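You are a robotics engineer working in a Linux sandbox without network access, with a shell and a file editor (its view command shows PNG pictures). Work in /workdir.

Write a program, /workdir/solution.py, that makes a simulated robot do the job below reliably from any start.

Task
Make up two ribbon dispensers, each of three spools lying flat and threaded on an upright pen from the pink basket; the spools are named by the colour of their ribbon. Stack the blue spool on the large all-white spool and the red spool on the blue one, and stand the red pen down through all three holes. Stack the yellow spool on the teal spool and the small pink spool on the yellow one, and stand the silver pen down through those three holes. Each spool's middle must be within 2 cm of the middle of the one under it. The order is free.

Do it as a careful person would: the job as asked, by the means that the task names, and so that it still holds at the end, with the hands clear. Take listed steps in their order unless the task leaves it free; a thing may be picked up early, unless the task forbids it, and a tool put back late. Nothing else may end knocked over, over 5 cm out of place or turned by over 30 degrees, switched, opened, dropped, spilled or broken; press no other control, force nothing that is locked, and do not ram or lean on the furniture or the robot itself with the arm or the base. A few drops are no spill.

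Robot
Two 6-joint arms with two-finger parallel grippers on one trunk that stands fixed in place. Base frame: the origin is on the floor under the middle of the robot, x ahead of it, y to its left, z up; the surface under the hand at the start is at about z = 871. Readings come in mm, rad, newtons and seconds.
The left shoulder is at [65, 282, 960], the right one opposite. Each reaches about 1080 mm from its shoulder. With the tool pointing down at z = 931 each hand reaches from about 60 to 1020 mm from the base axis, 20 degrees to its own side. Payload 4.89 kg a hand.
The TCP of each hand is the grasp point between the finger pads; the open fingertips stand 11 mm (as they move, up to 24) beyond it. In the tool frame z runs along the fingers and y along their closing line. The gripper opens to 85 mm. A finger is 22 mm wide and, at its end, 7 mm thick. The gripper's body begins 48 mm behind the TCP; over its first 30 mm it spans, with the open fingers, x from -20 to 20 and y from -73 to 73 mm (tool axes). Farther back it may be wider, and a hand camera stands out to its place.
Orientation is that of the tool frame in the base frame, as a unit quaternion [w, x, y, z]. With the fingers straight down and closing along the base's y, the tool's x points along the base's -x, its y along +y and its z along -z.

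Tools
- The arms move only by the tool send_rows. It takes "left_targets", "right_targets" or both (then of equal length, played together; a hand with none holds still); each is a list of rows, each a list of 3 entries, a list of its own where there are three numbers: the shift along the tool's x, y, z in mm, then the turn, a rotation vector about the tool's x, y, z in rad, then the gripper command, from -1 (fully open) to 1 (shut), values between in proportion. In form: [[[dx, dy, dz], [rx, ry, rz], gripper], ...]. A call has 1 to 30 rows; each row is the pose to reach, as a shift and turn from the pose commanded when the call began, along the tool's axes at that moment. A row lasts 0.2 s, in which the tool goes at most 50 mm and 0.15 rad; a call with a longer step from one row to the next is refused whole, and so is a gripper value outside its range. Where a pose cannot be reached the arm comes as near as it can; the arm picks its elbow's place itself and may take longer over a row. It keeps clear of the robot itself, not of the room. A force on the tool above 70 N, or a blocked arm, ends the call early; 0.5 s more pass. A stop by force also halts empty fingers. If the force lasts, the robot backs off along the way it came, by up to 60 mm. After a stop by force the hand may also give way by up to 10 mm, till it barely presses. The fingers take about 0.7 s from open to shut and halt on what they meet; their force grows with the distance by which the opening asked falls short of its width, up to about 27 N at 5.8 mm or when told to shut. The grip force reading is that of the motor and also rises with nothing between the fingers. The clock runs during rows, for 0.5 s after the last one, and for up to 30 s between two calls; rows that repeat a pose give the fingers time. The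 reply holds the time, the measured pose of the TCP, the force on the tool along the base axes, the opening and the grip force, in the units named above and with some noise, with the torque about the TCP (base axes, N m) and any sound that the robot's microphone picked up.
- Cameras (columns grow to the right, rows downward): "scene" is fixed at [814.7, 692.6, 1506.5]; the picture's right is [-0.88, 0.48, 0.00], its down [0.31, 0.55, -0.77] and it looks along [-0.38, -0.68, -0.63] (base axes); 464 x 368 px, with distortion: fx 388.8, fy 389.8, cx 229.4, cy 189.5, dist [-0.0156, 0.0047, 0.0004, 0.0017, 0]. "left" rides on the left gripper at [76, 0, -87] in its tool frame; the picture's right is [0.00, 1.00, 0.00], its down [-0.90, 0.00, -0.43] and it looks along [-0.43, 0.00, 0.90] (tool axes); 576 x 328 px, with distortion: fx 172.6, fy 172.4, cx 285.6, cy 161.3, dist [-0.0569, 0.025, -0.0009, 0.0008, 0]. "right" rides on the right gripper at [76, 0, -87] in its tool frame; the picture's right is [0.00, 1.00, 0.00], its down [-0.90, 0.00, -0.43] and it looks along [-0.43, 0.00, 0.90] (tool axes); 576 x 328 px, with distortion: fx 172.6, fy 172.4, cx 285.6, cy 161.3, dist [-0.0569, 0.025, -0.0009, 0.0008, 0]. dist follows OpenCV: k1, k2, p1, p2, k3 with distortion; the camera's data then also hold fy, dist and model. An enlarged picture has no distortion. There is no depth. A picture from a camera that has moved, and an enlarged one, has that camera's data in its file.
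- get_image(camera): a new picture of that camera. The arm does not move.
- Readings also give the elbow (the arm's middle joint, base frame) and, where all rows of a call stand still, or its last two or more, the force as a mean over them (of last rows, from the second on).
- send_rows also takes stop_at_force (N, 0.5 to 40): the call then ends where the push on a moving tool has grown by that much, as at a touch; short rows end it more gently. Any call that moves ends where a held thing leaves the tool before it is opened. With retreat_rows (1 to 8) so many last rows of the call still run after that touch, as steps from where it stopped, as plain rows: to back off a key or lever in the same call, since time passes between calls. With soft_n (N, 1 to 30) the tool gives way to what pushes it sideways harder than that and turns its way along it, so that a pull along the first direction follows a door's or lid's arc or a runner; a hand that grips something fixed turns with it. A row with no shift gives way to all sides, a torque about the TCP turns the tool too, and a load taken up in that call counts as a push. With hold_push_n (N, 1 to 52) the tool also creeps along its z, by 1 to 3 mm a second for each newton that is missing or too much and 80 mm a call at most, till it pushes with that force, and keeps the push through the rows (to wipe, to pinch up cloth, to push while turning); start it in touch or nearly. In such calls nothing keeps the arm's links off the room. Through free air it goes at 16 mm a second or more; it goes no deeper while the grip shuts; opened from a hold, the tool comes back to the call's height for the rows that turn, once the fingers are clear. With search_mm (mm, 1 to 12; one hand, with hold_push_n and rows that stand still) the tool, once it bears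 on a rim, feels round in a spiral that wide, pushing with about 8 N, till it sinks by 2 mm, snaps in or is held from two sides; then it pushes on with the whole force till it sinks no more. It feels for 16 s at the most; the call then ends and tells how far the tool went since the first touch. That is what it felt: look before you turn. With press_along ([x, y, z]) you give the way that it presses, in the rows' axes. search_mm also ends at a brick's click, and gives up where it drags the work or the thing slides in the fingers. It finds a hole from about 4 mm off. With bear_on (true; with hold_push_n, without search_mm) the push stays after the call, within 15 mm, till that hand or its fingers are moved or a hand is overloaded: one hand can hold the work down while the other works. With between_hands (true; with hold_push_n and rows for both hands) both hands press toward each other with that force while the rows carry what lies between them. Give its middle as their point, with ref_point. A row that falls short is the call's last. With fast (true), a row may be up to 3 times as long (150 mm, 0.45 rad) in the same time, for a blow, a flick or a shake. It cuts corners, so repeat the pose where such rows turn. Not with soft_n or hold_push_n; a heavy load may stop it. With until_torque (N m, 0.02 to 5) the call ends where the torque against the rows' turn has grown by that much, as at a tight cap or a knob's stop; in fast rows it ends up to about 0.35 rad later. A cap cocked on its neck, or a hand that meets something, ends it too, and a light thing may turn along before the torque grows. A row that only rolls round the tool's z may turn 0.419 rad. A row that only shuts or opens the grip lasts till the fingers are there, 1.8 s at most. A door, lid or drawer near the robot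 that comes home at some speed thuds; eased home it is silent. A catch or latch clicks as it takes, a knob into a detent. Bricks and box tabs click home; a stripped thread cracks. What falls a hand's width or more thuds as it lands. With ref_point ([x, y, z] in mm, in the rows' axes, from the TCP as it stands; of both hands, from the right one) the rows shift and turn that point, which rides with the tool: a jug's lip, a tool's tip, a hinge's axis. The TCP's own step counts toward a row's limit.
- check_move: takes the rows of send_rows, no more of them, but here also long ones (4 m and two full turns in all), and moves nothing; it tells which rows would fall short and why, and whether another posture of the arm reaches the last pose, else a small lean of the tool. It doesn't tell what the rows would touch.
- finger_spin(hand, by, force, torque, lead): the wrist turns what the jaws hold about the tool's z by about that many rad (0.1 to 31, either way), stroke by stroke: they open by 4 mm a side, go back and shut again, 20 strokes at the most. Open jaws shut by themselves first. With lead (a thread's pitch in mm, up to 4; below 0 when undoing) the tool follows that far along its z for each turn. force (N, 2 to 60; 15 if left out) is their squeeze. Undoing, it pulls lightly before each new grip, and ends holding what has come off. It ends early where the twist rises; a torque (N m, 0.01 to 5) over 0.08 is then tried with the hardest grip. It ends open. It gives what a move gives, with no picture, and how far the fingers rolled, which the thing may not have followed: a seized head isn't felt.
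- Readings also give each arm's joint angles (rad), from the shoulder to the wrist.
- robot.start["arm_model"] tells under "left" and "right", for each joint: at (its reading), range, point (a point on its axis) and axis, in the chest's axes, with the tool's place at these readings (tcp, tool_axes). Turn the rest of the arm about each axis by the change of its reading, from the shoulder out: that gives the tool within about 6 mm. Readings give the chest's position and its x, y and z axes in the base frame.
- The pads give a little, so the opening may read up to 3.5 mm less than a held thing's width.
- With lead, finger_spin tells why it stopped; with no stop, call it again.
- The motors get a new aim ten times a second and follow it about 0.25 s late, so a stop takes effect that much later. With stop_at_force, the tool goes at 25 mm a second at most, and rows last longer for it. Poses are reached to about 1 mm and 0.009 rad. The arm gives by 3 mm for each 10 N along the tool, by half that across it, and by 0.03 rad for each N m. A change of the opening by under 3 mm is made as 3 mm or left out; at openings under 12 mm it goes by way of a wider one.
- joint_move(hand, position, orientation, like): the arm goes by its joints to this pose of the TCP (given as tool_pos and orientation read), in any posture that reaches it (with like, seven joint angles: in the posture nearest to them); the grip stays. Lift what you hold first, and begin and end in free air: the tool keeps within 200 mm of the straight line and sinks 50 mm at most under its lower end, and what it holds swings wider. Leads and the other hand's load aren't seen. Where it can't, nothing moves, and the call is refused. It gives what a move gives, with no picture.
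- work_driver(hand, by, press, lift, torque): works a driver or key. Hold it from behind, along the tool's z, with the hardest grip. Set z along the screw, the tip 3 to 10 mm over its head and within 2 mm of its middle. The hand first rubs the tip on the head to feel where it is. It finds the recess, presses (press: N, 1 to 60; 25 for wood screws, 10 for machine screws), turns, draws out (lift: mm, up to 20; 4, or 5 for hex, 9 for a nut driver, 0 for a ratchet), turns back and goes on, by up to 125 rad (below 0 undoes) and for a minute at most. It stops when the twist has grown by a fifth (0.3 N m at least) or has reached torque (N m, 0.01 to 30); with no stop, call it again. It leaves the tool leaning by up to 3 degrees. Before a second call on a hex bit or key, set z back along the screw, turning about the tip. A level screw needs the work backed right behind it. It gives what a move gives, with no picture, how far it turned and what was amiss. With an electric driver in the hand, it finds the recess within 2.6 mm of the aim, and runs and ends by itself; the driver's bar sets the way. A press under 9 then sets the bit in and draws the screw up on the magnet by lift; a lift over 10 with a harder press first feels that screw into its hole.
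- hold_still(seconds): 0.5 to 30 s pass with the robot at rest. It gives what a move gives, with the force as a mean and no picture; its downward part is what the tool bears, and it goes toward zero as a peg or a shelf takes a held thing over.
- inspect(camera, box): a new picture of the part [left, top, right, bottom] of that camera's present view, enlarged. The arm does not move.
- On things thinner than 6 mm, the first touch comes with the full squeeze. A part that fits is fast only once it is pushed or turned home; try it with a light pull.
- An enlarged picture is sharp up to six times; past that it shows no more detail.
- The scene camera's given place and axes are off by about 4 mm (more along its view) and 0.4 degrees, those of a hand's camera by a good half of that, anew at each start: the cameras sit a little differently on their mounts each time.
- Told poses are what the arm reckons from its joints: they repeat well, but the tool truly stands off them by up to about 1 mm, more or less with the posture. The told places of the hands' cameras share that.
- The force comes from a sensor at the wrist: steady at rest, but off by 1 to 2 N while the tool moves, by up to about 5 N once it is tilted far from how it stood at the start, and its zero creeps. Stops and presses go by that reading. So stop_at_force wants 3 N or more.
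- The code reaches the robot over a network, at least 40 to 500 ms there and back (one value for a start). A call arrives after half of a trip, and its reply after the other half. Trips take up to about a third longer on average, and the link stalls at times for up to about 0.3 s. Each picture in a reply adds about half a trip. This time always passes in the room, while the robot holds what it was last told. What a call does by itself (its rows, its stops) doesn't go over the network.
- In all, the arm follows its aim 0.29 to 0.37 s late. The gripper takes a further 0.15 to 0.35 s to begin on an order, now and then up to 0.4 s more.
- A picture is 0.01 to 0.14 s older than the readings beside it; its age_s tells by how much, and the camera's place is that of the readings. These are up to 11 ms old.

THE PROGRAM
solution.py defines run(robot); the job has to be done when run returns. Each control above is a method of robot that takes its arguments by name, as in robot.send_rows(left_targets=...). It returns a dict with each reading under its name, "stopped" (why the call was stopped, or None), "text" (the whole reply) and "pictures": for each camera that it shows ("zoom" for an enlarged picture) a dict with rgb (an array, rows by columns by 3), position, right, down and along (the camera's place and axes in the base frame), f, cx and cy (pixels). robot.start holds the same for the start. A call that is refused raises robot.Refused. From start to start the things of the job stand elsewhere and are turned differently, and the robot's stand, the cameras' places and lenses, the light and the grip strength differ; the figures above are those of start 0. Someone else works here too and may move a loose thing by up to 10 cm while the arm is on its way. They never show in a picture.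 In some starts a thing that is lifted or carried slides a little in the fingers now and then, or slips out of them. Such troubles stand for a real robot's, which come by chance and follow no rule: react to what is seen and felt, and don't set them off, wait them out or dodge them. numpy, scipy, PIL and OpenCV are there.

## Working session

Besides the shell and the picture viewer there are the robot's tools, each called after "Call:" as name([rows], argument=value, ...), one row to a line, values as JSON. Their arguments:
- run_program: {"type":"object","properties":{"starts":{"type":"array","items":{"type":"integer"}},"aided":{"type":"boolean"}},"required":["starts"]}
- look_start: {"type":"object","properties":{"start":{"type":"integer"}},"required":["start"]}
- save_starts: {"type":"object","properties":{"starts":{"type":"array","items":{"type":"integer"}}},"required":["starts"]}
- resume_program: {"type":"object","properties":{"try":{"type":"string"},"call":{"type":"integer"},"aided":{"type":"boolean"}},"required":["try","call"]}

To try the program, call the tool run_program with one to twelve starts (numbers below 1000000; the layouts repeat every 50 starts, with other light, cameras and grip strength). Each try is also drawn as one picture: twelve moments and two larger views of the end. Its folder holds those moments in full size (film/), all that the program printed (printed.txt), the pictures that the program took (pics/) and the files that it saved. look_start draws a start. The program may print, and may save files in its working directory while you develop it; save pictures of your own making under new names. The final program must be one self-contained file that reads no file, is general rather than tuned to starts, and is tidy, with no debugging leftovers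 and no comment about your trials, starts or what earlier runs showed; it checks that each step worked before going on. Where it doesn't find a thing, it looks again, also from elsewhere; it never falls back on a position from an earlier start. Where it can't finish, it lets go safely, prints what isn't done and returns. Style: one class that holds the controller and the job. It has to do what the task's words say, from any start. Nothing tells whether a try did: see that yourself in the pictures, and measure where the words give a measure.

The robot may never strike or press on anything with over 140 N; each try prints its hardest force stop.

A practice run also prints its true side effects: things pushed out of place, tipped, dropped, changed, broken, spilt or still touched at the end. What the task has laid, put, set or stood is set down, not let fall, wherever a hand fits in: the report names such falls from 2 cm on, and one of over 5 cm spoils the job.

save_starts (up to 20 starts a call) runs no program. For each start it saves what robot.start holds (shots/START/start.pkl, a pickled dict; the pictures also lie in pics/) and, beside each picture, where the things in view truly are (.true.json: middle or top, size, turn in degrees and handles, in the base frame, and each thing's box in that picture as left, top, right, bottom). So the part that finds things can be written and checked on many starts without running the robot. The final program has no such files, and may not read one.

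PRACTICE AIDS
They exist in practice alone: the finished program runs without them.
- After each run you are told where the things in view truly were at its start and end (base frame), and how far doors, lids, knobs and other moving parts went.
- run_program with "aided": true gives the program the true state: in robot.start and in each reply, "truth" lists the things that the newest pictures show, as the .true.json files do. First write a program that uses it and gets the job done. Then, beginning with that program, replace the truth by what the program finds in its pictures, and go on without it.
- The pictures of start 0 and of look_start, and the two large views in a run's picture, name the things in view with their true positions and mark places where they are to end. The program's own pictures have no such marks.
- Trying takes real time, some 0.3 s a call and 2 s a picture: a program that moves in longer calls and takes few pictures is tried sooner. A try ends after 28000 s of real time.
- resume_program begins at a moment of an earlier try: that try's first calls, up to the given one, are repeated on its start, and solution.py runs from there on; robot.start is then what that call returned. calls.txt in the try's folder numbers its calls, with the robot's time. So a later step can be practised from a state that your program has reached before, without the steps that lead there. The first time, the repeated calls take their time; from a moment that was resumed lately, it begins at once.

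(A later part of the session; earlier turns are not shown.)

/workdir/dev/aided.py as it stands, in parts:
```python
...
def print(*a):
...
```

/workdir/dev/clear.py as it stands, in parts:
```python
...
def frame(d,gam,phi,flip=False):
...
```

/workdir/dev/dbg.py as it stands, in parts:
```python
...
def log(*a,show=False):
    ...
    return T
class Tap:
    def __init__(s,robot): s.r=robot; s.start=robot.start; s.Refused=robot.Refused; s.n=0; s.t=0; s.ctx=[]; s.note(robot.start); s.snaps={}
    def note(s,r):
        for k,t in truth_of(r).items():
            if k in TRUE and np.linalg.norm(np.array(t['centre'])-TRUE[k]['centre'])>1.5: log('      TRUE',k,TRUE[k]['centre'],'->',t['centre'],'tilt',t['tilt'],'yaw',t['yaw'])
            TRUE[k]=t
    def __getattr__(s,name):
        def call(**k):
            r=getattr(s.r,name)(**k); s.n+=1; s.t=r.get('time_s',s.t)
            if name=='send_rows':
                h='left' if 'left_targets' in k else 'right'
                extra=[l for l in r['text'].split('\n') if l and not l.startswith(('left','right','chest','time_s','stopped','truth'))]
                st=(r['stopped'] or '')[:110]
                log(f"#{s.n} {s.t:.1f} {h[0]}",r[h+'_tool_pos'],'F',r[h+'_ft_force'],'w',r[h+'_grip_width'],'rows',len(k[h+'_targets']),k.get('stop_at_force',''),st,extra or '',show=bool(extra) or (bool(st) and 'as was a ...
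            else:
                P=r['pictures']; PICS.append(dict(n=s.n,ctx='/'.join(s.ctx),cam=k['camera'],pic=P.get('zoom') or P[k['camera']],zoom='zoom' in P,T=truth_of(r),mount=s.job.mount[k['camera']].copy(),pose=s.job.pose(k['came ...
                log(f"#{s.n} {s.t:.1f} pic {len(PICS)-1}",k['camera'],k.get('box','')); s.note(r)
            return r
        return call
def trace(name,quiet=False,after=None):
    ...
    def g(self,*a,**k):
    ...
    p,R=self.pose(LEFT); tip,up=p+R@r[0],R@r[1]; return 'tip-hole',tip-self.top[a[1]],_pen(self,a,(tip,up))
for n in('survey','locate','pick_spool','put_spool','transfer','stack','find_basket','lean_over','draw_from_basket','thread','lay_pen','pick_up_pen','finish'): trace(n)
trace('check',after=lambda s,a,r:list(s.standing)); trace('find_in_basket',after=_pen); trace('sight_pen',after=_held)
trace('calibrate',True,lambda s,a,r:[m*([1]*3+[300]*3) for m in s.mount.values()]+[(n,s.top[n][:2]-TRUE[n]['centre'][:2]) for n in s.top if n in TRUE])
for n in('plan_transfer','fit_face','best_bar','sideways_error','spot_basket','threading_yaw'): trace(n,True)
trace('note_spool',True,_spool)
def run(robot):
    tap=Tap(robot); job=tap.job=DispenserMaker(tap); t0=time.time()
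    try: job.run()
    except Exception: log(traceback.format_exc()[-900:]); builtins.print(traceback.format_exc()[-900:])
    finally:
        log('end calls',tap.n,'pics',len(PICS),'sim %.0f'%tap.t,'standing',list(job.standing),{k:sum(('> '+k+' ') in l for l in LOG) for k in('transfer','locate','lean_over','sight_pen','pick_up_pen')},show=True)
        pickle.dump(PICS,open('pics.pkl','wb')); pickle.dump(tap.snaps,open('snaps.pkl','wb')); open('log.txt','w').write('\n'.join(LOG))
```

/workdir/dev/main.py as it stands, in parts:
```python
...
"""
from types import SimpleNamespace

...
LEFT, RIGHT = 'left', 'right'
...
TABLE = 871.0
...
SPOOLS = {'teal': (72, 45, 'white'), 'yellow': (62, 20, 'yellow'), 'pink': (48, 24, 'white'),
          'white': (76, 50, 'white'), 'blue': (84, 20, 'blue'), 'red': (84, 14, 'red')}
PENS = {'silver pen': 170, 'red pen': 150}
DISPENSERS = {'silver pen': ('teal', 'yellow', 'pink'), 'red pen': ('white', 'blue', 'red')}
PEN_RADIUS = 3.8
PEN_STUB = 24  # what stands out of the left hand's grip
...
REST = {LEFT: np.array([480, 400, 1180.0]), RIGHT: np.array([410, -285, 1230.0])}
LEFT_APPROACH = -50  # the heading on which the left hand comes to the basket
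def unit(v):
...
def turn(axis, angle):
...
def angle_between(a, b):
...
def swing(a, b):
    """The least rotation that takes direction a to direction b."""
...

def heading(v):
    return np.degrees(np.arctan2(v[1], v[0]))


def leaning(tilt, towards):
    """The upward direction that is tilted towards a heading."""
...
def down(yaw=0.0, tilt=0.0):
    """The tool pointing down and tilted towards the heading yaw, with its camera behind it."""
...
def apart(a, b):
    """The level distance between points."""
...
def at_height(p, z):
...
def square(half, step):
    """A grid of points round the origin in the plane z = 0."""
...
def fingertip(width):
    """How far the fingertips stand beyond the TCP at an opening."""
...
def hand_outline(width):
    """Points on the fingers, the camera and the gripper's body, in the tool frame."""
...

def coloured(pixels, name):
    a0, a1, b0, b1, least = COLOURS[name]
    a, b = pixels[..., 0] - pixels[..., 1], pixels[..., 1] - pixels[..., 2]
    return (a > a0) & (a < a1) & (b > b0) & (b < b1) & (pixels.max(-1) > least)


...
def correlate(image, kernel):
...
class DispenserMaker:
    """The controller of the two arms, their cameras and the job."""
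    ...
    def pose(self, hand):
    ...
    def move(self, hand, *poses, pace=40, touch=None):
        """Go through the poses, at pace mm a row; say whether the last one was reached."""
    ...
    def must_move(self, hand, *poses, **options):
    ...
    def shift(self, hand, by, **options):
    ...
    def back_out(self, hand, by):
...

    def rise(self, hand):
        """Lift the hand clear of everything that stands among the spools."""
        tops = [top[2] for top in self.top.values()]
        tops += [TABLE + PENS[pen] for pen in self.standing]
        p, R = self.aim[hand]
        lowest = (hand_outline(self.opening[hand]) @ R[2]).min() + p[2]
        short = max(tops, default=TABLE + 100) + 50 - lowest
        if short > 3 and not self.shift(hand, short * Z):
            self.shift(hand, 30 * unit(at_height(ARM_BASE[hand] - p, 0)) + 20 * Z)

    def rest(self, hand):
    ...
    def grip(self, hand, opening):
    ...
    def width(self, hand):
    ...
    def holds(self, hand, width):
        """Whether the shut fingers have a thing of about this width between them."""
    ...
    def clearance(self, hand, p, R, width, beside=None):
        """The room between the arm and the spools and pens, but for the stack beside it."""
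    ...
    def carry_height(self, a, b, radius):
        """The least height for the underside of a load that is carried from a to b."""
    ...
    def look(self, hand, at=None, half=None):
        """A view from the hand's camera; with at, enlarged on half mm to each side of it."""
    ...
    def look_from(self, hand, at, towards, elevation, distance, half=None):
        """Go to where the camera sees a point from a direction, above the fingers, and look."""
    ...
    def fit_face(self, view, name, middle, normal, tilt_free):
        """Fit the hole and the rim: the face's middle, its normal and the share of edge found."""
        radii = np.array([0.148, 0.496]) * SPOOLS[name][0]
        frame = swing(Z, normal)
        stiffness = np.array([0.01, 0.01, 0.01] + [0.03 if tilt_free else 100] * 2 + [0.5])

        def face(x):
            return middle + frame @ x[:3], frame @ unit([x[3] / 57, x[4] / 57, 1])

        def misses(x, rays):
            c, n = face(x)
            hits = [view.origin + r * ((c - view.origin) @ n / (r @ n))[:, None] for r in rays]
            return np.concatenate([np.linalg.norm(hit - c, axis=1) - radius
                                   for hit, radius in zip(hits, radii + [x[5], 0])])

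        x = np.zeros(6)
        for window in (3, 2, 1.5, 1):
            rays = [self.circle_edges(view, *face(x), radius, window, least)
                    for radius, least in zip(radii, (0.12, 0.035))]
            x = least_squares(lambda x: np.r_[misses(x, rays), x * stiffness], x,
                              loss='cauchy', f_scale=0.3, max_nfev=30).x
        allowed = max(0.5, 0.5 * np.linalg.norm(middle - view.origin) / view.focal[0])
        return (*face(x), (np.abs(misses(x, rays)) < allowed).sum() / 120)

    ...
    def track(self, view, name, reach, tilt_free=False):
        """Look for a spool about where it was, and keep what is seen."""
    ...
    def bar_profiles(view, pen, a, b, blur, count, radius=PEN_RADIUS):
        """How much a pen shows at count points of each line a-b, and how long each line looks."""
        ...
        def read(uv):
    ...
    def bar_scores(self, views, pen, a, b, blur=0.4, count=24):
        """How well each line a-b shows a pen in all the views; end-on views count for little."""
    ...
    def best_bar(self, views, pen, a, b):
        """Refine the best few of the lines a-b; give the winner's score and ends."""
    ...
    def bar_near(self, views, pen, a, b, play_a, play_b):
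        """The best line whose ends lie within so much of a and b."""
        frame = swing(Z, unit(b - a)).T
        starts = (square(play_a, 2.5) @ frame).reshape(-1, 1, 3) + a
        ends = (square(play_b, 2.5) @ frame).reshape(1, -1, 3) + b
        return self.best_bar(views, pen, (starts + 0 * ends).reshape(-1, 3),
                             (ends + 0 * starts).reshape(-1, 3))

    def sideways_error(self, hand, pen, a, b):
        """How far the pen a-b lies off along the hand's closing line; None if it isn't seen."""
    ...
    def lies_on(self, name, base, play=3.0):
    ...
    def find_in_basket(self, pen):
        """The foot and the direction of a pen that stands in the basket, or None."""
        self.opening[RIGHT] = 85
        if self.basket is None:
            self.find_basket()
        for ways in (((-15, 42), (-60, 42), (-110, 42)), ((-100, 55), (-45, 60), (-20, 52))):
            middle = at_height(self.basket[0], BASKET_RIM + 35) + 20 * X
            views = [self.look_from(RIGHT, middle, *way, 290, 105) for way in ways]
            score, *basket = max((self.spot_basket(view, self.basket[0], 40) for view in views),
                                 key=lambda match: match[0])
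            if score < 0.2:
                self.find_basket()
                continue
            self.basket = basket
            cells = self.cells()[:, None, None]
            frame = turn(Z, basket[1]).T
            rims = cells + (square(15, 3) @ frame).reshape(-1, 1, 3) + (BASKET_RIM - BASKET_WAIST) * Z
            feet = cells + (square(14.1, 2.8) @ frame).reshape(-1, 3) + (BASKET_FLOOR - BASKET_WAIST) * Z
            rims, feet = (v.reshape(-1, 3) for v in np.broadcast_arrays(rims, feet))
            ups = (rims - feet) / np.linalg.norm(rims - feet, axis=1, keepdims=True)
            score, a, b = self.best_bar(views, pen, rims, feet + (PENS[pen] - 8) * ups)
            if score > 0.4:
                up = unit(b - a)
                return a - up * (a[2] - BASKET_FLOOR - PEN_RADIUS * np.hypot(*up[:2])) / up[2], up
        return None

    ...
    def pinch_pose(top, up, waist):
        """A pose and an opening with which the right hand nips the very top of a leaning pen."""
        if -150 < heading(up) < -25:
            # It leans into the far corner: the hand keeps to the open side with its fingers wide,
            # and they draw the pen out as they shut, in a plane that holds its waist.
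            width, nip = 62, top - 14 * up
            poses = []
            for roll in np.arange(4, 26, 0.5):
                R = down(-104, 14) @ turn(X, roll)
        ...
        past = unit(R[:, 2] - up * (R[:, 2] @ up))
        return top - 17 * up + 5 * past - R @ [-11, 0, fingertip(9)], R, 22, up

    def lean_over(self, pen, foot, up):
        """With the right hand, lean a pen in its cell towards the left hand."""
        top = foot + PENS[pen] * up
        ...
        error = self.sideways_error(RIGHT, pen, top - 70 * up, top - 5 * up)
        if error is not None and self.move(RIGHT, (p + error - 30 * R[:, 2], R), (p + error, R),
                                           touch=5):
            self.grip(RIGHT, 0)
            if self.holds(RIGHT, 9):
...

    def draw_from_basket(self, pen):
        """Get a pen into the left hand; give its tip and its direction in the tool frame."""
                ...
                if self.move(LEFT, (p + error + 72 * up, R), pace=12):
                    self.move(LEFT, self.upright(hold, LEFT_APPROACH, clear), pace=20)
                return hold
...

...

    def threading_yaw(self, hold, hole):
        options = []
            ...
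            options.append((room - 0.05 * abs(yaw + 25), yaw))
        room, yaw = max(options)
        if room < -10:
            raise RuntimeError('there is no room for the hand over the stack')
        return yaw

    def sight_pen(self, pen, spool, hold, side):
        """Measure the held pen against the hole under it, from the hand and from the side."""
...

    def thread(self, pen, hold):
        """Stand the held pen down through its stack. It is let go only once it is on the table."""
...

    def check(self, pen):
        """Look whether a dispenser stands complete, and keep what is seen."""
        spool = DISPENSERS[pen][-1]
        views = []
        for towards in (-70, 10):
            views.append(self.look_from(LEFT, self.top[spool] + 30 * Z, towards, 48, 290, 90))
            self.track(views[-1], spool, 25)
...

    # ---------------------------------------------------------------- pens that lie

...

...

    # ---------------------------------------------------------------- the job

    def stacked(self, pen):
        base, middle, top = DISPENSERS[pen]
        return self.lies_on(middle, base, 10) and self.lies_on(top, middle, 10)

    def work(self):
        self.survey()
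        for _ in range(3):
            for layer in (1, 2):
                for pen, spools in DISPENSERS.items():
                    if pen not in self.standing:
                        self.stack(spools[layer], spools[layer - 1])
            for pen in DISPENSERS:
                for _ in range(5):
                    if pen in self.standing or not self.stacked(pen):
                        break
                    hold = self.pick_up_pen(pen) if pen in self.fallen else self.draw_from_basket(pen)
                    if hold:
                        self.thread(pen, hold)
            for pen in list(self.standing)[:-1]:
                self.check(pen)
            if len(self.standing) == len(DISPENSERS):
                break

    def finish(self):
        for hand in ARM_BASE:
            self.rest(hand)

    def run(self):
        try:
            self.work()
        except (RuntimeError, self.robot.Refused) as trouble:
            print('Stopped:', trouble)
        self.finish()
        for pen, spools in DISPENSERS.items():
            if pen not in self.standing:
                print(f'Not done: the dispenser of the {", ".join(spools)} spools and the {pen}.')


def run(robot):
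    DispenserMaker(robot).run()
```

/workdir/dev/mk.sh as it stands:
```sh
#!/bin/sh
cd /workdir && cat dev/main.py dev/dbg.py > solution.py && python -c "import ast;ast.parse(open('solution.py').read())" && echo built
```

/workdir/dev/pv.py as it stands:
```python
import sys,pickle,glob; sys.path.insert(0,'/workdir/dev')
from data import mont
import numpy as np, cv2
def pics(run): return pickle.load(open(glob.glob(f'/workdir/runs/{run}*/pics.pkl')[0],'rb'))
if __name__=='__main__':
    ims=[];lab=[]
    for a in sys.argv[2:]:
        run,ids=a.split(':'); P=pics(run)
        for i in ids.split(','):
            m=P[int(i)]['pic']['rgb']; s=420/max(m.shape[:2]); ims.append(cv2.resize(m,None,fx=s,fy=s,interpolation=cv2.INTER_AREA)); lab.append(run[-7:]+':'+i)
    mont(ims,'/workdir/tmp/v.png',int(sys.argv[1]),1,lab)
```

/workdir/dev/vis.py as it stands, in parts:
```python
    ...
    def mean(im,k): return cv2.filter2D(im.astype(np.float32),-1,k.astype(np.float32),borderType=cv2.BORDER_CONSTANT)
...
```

View /workdir/tmp/v.png

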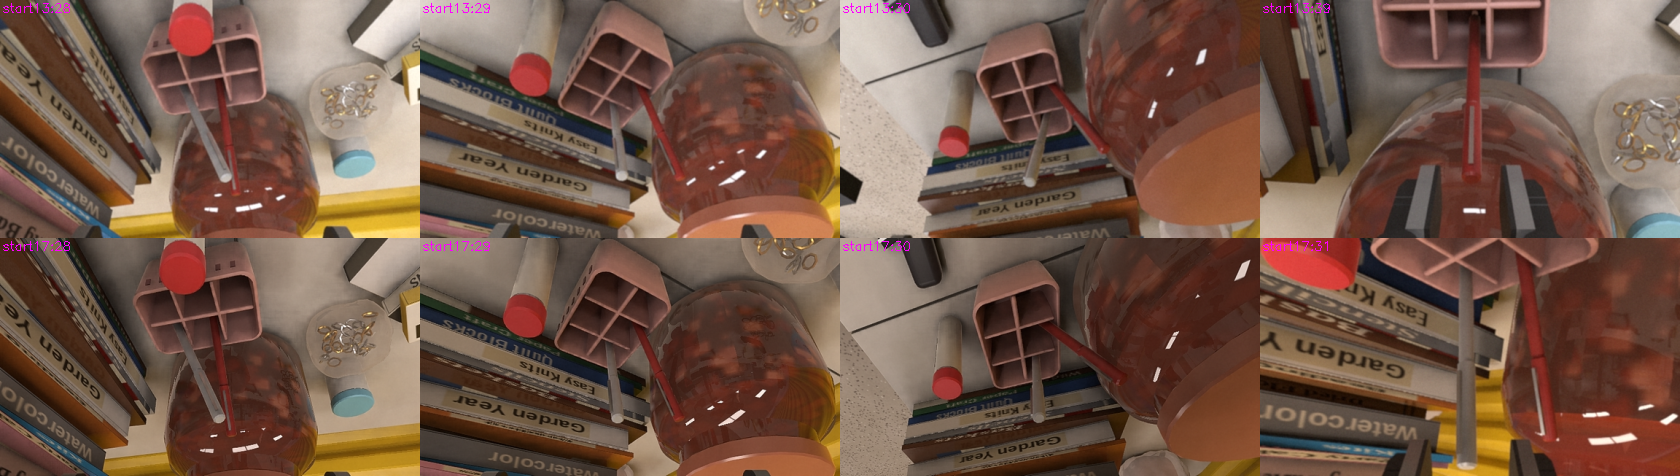

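```bash
cd /workdir && cp dev/main.py dev/main_v1.py && python - <<'E'
s=open('dev/main.py').read()
def rep(a,b,n=1):
    global s
    assert s.count(a)==n,(a,s.count(a)); s=s.replace(a,b)
def between(a,b,new):
    global s
    i=s.index(a); j=s.index(b,i); s=s[:i]+new+s[j:]
rep('''def heading(v):''','''def frame(a, b):
    """The right-handed axes whose first is a and whose second leans towards b."""
    third = unit(np.cross(a, b))
    return np.column_stack([a, np.cross(third, a), third])


def heading(v):''')
s=s.replace("frame = swing(Z, normal)","plane = swing(Z, normal)").replace("middle + frame @ x[:3], frame @ unit(","middle + plane @ x[:3], plane @ unit(")
s=s.replace("frame = swing(Z, unit(b - a)).T","across = swing(Z, unit(b - a)).T").replace("2.5) @ frame)","2.5) @ across)")
s=s.replace("frame = turn(Z, basket[1]).T","spin = turn(Z, basket[1]).T").replace("3) @ frame)","3) @ spin)").replace("2.8) @ frame)","2.8) @ spin)")
rep('''def coloured(pixels, name):''','''def carrying(hold, tip, up, pointing):
    """The pose that gives a held pen a place and a direction, with the fingers pointing as nearly
    as they can along pointing. A hold is the pen's tip and direction in the tool frame."""
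    R = frame(up, pointing) @ frame(hold[1], Z).T
    return tip - R @ hold[0], R


def upright(hold, yaw, tip):
    return carrying(hold, tip, Z, leaning(90, yaw))


def corner_hold(angle, along):
    """The hold on a lying pen: at an angle to the fingers, so far from its tip, and with their
    lowest corner just under it."""
    up = -turn(Y, angle) @ Z
    return [-11, 0, fingertip(9)] - 5 * frame(up, Z)[:, 1] - along * up, up


def coloured(pixels, name):''')
rep('''    def rise(self, hand):''','''    def feel_in(self, hand, p, R, way):
        """Go the last 30 mm to a pose along way; a touch just short of it counts as arrival."""
        if self.move(hand, (p - 30 * way, R), (p, R), touch=5):
            return True
        short = (p - self.aim[hand][0]) @ way
        self.shift(hand, -way)
        return short < 6

    def rise(self, hand):''')
rep("return top - 17 * up + 5 * past","return top - 17 * up + 4 * past")
rep('''        if error is not None and self.move(RIGHT, (p + error - 30 * R[:, 2], R), (p + error, R),
                                           touch=5):
''','''        if error is not None and self.feel_in(RIGHT, p + error, R, R[:, 2]):
''')
between("    def draw_from_basket(self, pen):","    def threading_yaw(",'''    def draw_from_basket(self, pen, foot, up):
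        """Take a pen with the left hand and give the hold; or first lean it within its reach."""
        lean = np.degrees(np.arcsin(up @ leaning(90, LEFT_APPROACH + 180)))
        if lean < 11:
            self.lean_over(pen, foot, up)
            return None
        self.rest(RIGHT)
        top = foot + PENS[pen] * up
        R = swing(Z, up) @ down(LEFT_APPROACH, np.clip(58 - lean, 27, 42))
        p = top - PEN_STUB * up - (fingertip(9) - 13) * R[:, 2]
        self.opening[LEFT] = 30
        ready = p - 100 * R[:, 2]
        self.must_move(LEFT, (at_height(ready + 80 * Y, 1130), R), (ready, R), (p - 45 * R[:, 2], R))
        error = self.sideways_error(LEFT, pen, foot + 75 * up, top - 15 * up)
        if error is not None and self.feel_in(LEFT, p + error, R, R[:, 2]):
            self.grip(LEFT, 0)
            if self.holds(LEFT, 9):
                hold = R.T @ (foot - p), R.T @ up
                clear = at_height(self.basket[0] + 10 * (X + Y), TABLE + 118)
                if self.move(LEFT, (p + error + 72 * up, R), pace=12):
                    self.move(LEFT, upright(hold, LEFT_APPROACH, clear), pace=20)
                return hold
            self.grip(LEFT, 30)
        self.back_out(LEFT, 70)
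        return None

    # ---------------------------------------------------------------- pens that have fallen

    def spot_lying(self, views, pen, near, reach):
        """The tip and the direction of a pen that lies within reach of near, or None. Bars are
        sought in the first view; the others tell how high their ends lie."""
        length = PENS[pen]
        middles = square(reach, 2.5)[:, ::8].reshape(-1, 3) + 10 * X
        spins = np.array([turn(Z, yaw).T for yaw in np.arange(0, 180, 2.0)])
        ends = [((middles + side * (length / 2 - 15) * X) @ spins + near).reshape(-1, 3)
                for side in (-1, 1)]
        best = np.argsort(-self.bar_scores(views[:1], pen, *ends, 1.0, 10))[:400]
        eye = views[0].origin
        heights = np.meshgrid(*[TABLE + np.arange(4, 76, 4)] * 2)
        score, a, b = self.best_bar(views, pen, *(
            (eye + (end[best, None] - eye) * (z.reshape(-1, 1) - eye[2]) / (near[2] - eye[2]))
            .reshape(-1, 3) for end, z in zip(ends, heights)))
        if score < 0.3:
            return None
        up = unit(b - a)
        a, b = (a + b) / 2 - 150 * up, (a + b) / 2 + 150 * up
        barrel, cap = (sum(self.bar_profiles(view, pen, a[None], b[None], 0.3, 301, radius)[0][0]
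                           for view in views) for radius in (3.4, 4.5))
        first = np.correlate(barrel + cap, np.ones(length - 7)).argmax()
        last = first + length - 7
        if (cap - barrel)[first:first + 50].sum() > (cap - barrel)[last - 50:last].sum():
            return a + (last + 7) * up, -up
        return a + (first - 7) * up, up

    def find_lying(self, pen):
        """Look for a pen round where it fell, and then all along the table."""
        def views_of(place, distance, half):
            place = np.maximum(place, [0, self.basket[0][1] + 110, 0])
            hand = RIGHT if place[1] < 0.5 * (place[0] - 700) else LEFT
            self.rest(RIGHT if hand == LEFT else LEFT)
            return [self.look_from(hand, place, *way, distance, half)
                    for way in ((-55, 86), (-100, 58), (-10, 58))]

        fell = self.fallen.get(pen, self.basket[0])
        for near in (fell, *np.linspace(self.basket[0], np.mean(self.places, 0), 4)):
            near = at_height(near, TABLE + PEN_RADIUS)
            found = self.spot_lying(views_of(near, 370, 250), pen, near, 200)
            if found:
                near = found[0] + PENS[pen] / 2 * found[1]
                found = self.spot_lying(views_of(near, 320, 120), pen, near, 30)
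                if found:
                    return found
        raise RuntimeError(f'the {pen} was not found')

    def lying_room(self, hand, hold, tip, up):
        """The room that a hand has for a hold on a lying pen, and above it."""
        p, R = carrying(hold, tip, up, -Z)
        return min(self.clearance(hand, p + rise * Z, R, 26) for rise in (0, 100, 200))

    def pick_up_pen(self, pen):
        """Take a lying pen by its top and give the hold; or first lay it where that can be done."""
        tip, up = self.find_lying(pen)
        length = PENS[pen]
        self.fallen[pen] = tip + length / 2 * up
        ready = corner_hold(50, length - PEN_STUB)
        choices = [(LEFT, ready, 8)] + [
            (hand, corner_hold(angle, part * length), -5 * abs(part - 0.5) - (hand == RIGHT))
            for hand in ARM_BASE for angle in (-90, 90) for part in np.arange(0.1, 1, 0.1)]

        def merit(choice):
            hand, hold, liking = choice
            p, R = carrying(hold, tip, up, -Z)
            outline = hand_outline(26) @ R.T + p
            return (min(self.lying_room(hand, hold, tip, up), 14) + liking
                    + 0.2 * min(0, apart(outline, self.basket[0] + 100 * X).min() - 200)
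                    - sum(20 for place, _ in self.bad_grasps if apart(place, p) < 20))

        hand, hold, _ = max(choices, key=merit)
        if self.lying_room(hand, hold, tip, up) < 0:
            raise RuntimeError(f'the {pen} lies out of reach')
        p, R = carrying(hold, tip, up, -Z)
        self.rest(RIGHT if hand == LEFT else LEFT)
        self.rise(hand)
        self.opening[hand] = 26
        self.must_move(hand, (at_height(p, 1130), R))
        error = None
        if self.move(hand, (p + 50 * Z, R), touch=8):
            error = self.sideways_error(hand, pen, tip + 10 * up, tip + (length - 5) * up)
        if error is not None and self.feel_in(hand, p + error, R, Z * -1):
            hold = R.T @ (tip - at_height(p, self.aim[hand][0][2])), hold[1]
            self.grip(hand, 0)
        if not self.holds(hand, 9):
            self.bad_grasps.append((p, 0))
            self.grip(hand, 26)
            self.shift(hand, 60 * Z, pace=15)
            return None
        if self.move(hand, (p + 40 * Z, R), (at_height(p, 1100), R), pace=20):
            if not np.allclose(hold[1], ready[1]):
                self.lay_pen(hand, pen, hold)
                return None
            above = np.array([600, 200, 1210])
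            if self.move(hand, (above, down(LEFT_APPROACH, -40)), pace=25):
                self.move(hand, (above, upright(hold, LEFT_APPROACH, above)[1]), pace=25)
        if hand == LEFT:
            return hold
        self.grip(hand, 26)
        return None

    def lay_pen(self, hand, pen, hold):
        """Lay the held pen on the bare table, between two of the places where spools lay."""
        length = PENS[pen]
        options = []
        for a, b in permutations(self.places, 2):
            up = unit(b - a)
            tip = (a + b - length * up) / 2 + PEN_RADIUS * Z
            line = np.linspace(tip, tip + length * up, 20)
            room = min(self.lying_room(hand, hold, tip, up),
                       self.lying_room(LEFT, corner_hold(50, length - PEN_STUB), tip, up),
                       *(apart(line, top).min() - SPOOLS[name][0] / 2
                         for name, top in self.top.items()))
            options.append((room - 0.02 * tip[0], tip, up))
        _, tip, up = max(options, key=lambda option: option[0])
        p, R = carrying(hold, tip, up, -Z)
        start, start_R = self.aim[hand]
        high = max(start[2], 1100 + length * abs(start_R[2] @ hold[1]))
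        if self.move(hand, (at_height(start, high), start_R), (at_height(p, high), R),
                     (p + 60 * Z, R), pace=25):
            self.move(hand, (p - 10 * Z, R), touch=4)
        self.fallen[pen] = self.aim[hand][0]
        self.grip(hand, 26)
        self.shift(hand, 60 * Z, pace=15)

    # ---------------------------------------------------------------- threading

''')
s=s.replace("self.upright(","upright(")
rep("from types import","from itertools import permutations\nfrom types import")
between("    def thread(self, pen, hold):","    def check(self, pen):",'''    def insert(self, pen, hold):
        """Bring the held pen down through its stack; give the hold and whether it is on the table."""
        spool = DISPENSERS[pen][-1]
        hole = self.top[spool]
        yaw = self.threading_yaw(hold, hole)
        p, R = self.aim[LEFT]
        tip = p + R @ hold[0]
        high = max(hole[2] + 24, self.carry_height(tip, hole, 0))
        if not self.move(LEFT, (p + max(0, high - tip[2]) * Z, R),
                         upright(hold, yaw, at_height(hole, high)),
                         upright(hold, yaw, hole + 24 * Z), pace=25):
            return hold, False
        seen = self.sight_pen(pen, spool, hold, max(yaw + 75, 30))
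        if seen is None:
            self.track(self.look(LEFT), spool, 130)
            return hold, False
        hold, hole = seen, self.top[spool]
        p, R = self.pose(LEFT)
        if apart(p + R @ hold[0], hole) > 4 or angle_between(R @ hold[1], Z) > 3:
            return hold, False
        over = upright(hold, yaw, hole + 20 * Z)
        if self.move(LEFT, over, pace=10):
            self.move(LEFT, (over[0] - (hole[2] + 32 - TABLE) * Z, over[1]), pace=10, touch=4)
        p, R = self.pose(LEFT)
        if (p + R @ hold[0])[2] < TABLE + 18:
            return hold, True
        if self.holds(LEFT, 9):
            self.move(LEFT, over, pace=10)
        return hold, False

    def thread(self, pen, hold):
        """Stand the held pen in its stack, or else lay it on the table; see what came of it."""
        for _ in range(8):
            if not self.holds(LEFT, 9):
                break
            hold, standing = self.insert(pen, hold)
            if standing:
                break
        else:
            self.rest(RIGHT)
            self.lay_pen(LEFT, pen, hold)
            return
        p, R = self.aim[LEFT]
        self.fallen[pen] = p + R @ hold[0]
        self.grip(LEFT, 30)
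        self.back_out(LEFT, 60)
        self.rest(RIGHT)
        hole = self.top[DISPENSERS[pen][-1]]
        if apart(self.fallen[pen], hole) < 100:
            self.standing[pen] = at_height(hole, TABLE)
            self.check(pen)

''')
rep('''        views = []
        for towards in (-70, 10):''','''        views = []
        self.opening[LEFT] = 85
        for towards in (-70, 10):''')
rep('''        room, yaw = max(options)
        if room < -10:
            raise RuntimeError('there is no room for the hand over the stack')
        return yaw
''','''        return max(options)[1]
''')
between("    # ---------------------------------------------------------------- pens that lie","def run(robot):",'''    # ---------------------------------------------------------------- the job

    def fetch(self, pen):
        """Try to get a pen into the left hand, from the basket or from where it fell."""
        self.rest(LEFT)
        if pen not in self.fallen or apart(self.fallen[pen], self.basket[0]) < 150:
            found = self.find_in_basket(pen)
            if found:
                return self.draw_from_basket(pen, *found)
        return self.pick_up_pen(pen)

    def stand_pen(self, pen):
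        """See to it that a pen stands through its three spools."""
        base, middle, top = DISPENSERS[pen]
        for _ in range(8):
            if pen in self.standing:
                return
            if not (self.lies_on(middle, base, 10) and self.lies_on(top, middle, 10)):
                raise RuntimeError(f'the spools for the {pen} are not stacked')
            hold = self.fetch(pen)
            if hold:
                self.thread(pen, hold)

    def attempt(self, step, *what):
        """Do a step; if it fails, say why, and leave both hands empty and at rest."""
        try:
            step(*what)
            return True
        except (RuntimeError, self.robot.Refused) as trouble:
            print('Trouble:', trouble)
            self.withdraw()
            return False

    def withdraw(self):
        for hand in ARM_BASE:
            if self.opening[hand] == 0:
                if self.width(hand) > 4:
                    self.shift(hand, (TABLE - self.aim[hand][0][2]) * Z, touch=4)
                self.grip(hand, min(self.width(hand) + 20, 85))
            self.rise(hand)
            self.move(hand, (REST[hand], down()))

    def run(self):
        if self.attempt(self.survey) or self.attempt(self.survey):
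            for _ in range(3):
                for layer in (1, 2):
                    for pen, spools in DISPENSERS.items():
                        if pen not in self.standing:
                            self.attempt(self.stack, spools[layer], spools[layer - 1])
                for pen in DISPENSERS:
                    self.attempt(self.stand_pen, pen)
                for pen in list(self.standing)[:-1]:
                    self.attempt(self.check, pen)
                if len(self.standing) == len(DISPENSERS):
                    break
        self.withdraw()
        for pen, spools in DISPENSERS.items():
            if pen not in self.standing:
                print(f'Not done: the dispenser of the {", ".join(spools)} spools and the {pen}.')


''')
open('dev/main.py','w').write(s)
E
python - <<'E'
import sys; sys.path.insert(0,'/workdir/dev')
from pv import *
P=pics('011_start13'); print([(p['pic']['rgb'].shape,p['ctx'][:20]) for p in P[:12]])
from main import *
np.set_printoptions(precision=2,suppress=True)
h=corner_hold(50,146); print(h); p,R=carrying(h,np.array([600,250,875.]),-Y,-Z); print(p,R,down(-90,-40), (hand_outline(9)@R.T+p)[:,2].min())
p,R=upright(h,-20,np.array([600,250,875.])); print(p,R-down(-20,50))
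for a in(90,-90):
    h=corner_hold(a,80); p,R=carrying(h,np.array([600,250,875.]),-Y,-Z); print(p,R)
E
```

```text
[((328, 576, 3), 'survey'), ((326, 576, 3), 'survey'), ((326, 576, 3), 'survey'), ((326, 576, 3), 'survey'), ((326, 576, 3), 'survey'), ((326, 576, 3), 'survey'), ((326, 576, 3), 'survey'), ((328, 576, 3), 'stack yellow teal/tr'), ((326, 576, 3), 'stack yellow teal/tr'), ((326, 576, 3), 'stack yellow teal/tr'), ((326, 576, 3), 'stack yellow teal/tr'), ((328, 576, 3), 'stack blue white/tra')]
(array([104.06,   0.  , 114.75]), array([-0.77,  0.  , -0.64]))
[600.    96.53 896.02] [[ 0.    1.    0.  ]
 [ 0.77  0.    0.64]
 [ 0.64  0.   -0.77]] [[-0.    1.   -0.  ]
 [ 0.77  0.    0.64]
 [ 0.64  0.   -0.77]] 870.0
[ 580.25  257.19 1028.47] [[ 0.  0.  0.]
 [ 0.  0.  0.]
 [-0.  0. -0.]]
[600.   181.   894.74] [[ 0.  1.  0.]
 [ 1.  0.  0.]
 [ 0.  0. -1.]]
[600.   159.   894.74] [[ 0. -1.  0.]
 [-1.  0.  0.]
 [-0.  0. -1.]]
```

```bash
cd /workdir && python - <<'E'
s=open('dev/dbg.py').read()
s=s.replace("'thread','lay_pen','pick_up_pen','finish'): trace(n)","'thread','insert','lay_pen','pick_up_pen','withdraw'): trace(n)")
s=s.replace("trace('find_in_basket',after=_pen);","trace('find_in_basket',after=_pen); trace('find_lying',after=_pen);")
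s=s.replace("'spot_basket','threading_yaw'): trace(n,True)","'spot_basket','threading_yaw','spot_lying','feel_in'): trace(n,True)")
s=s.replace("""            r=getattr(s.r,name)(**k); s.n+=1;""","""            r=s.drop(k) if name=='send_rows' else None
            r=r or getattr(s.r,name)(**k); s.n+=1;""")
s=s.replace("""    def __getattr__(s,name):""","""    def drop(s,k):
        # test harness: opens the hand part way along a carry, to practise the recovery
        if 'left_targets' not in k or not s.ctx or s.job.opening[LEFT]!=0 or 'stop_at_force' in k: return
        c=[x for x in s.ctx if x.startswith(('put_spool','draw_from','thread'))]
        if not c: return
        w=c[-1].split(); what=' '.join(w[1:3]) if w[2:3]==['pen'] else w[1]
        if what not in s.plan: return
        rows=k['left_targets']; P=np.array([[0,0,0]]+[r[0] for r in rows]); d=np.cumsum(np.linalg.norm(np.diff(P,axis=0),axis=1))
        if d[-1]<s.plan[what]: s.plan[what]-=d[-1]; return
        i=int(np.argmax(d>=s.plan.pop(what))); o=0.2 if 'pen' in what else -1
        rows=[[a,b,o if j>=i else g] for j,(a,b,g) in enumerate(rows+rows[-1:]*4)][:min(i+4,30)]
        s.r.send_rows(left_targets=rows); r=s.r.send_rows(left_targets=[[[0,0,0],[0,0,0],1]]); s.n+=1
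        r['stopped']='HARNESS let go of '+what; return r
    def __getattr__(s,name):""")
s=s.replace("s.snaps={}\n","s.snaps={}; s.plan=plan_drops(np.random.default_rng(int(robot.start['pictures']['scene']['rgb'].sum()) if 'scene' in robot.start['pictures'] else 0))\n")
s=s.replace("class Tap:","def plan_drops(g): return {}\nclass Tap:")
s=s.replace("'sight_pen','pick_up_pen')}","'sight_pen','pick_up_pen','lay_pen')}")
open('dev/dbg.py','w').write(s)
open('dev/h1.py','w').write('''
def plan_drops(g):
    d={p:g.uniform(60,620) for p in PENS}
    for n in g.choice(['yellow','blue','pink','red'],2,replace=False): d[str(n)]=g.uniform(50,280)
    return d
''')
open('dev/mk.sh','w').write('''#!/bin/sh
cd /workdir && cat dev/main.py dev/dbg.py $1 > solution.py && python -c "import ast;ast.parse(open('solution.py').read())" && echo built
''')
E
cat > dev/h2.py <<'E'

def plan_drops(g): return {p:g.uniform(60,620) for p in PENS}
E
sh dev/mk.sh dev/h2.py; python -m pyflakes dev/main.py 2>&1 | head; cat > tmp/t1.py <<'E'
import sys,time; sys.path.insert(0,'/workdir/dev')
from pv import *
from main import *
import data
np.set_printoptions(precision=1,suppress=True,linewidth=200)
def mkview(d,hand=None):
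    picture=d['pic']; m=d.get('mount',np.zeros(6))
    axes = np.array([picture['right'], picture['down'], picture['along']], float)
    return SimpleNamespace(hand=d['cam'], image=np.log(picture['rgb'].astype(np.float32) + 8), pen_maps={},origin=picture['position'] + m[:3] @ axes,
            axes=Rotation.from_rotvec(m[3:]).as_matrix() @ axes,focal=np.array([picture['f'], picture.get('fy') or picture['f']]),
            middle=np.array([picture['cx'], picture['cy']]) - 0.5, distortion=picture.get('dist'))
J=DispenserMaker.__new__(DispenserMaker)
if __name__=='__main__':
    P=pics('011_start13'); V=[mkview(P[i]) for i in (1,2,3)]
    for pen in PENS:
        t=time.time(); print(J.spot_lying(V,pen,np.array([700,100,874.8]),200),time.time()-t)
E
python tmp/t1.py
```

```text
built
python3.13: No module named pyflakes
None 3.504044532775879
None 3.4156956672668457
```

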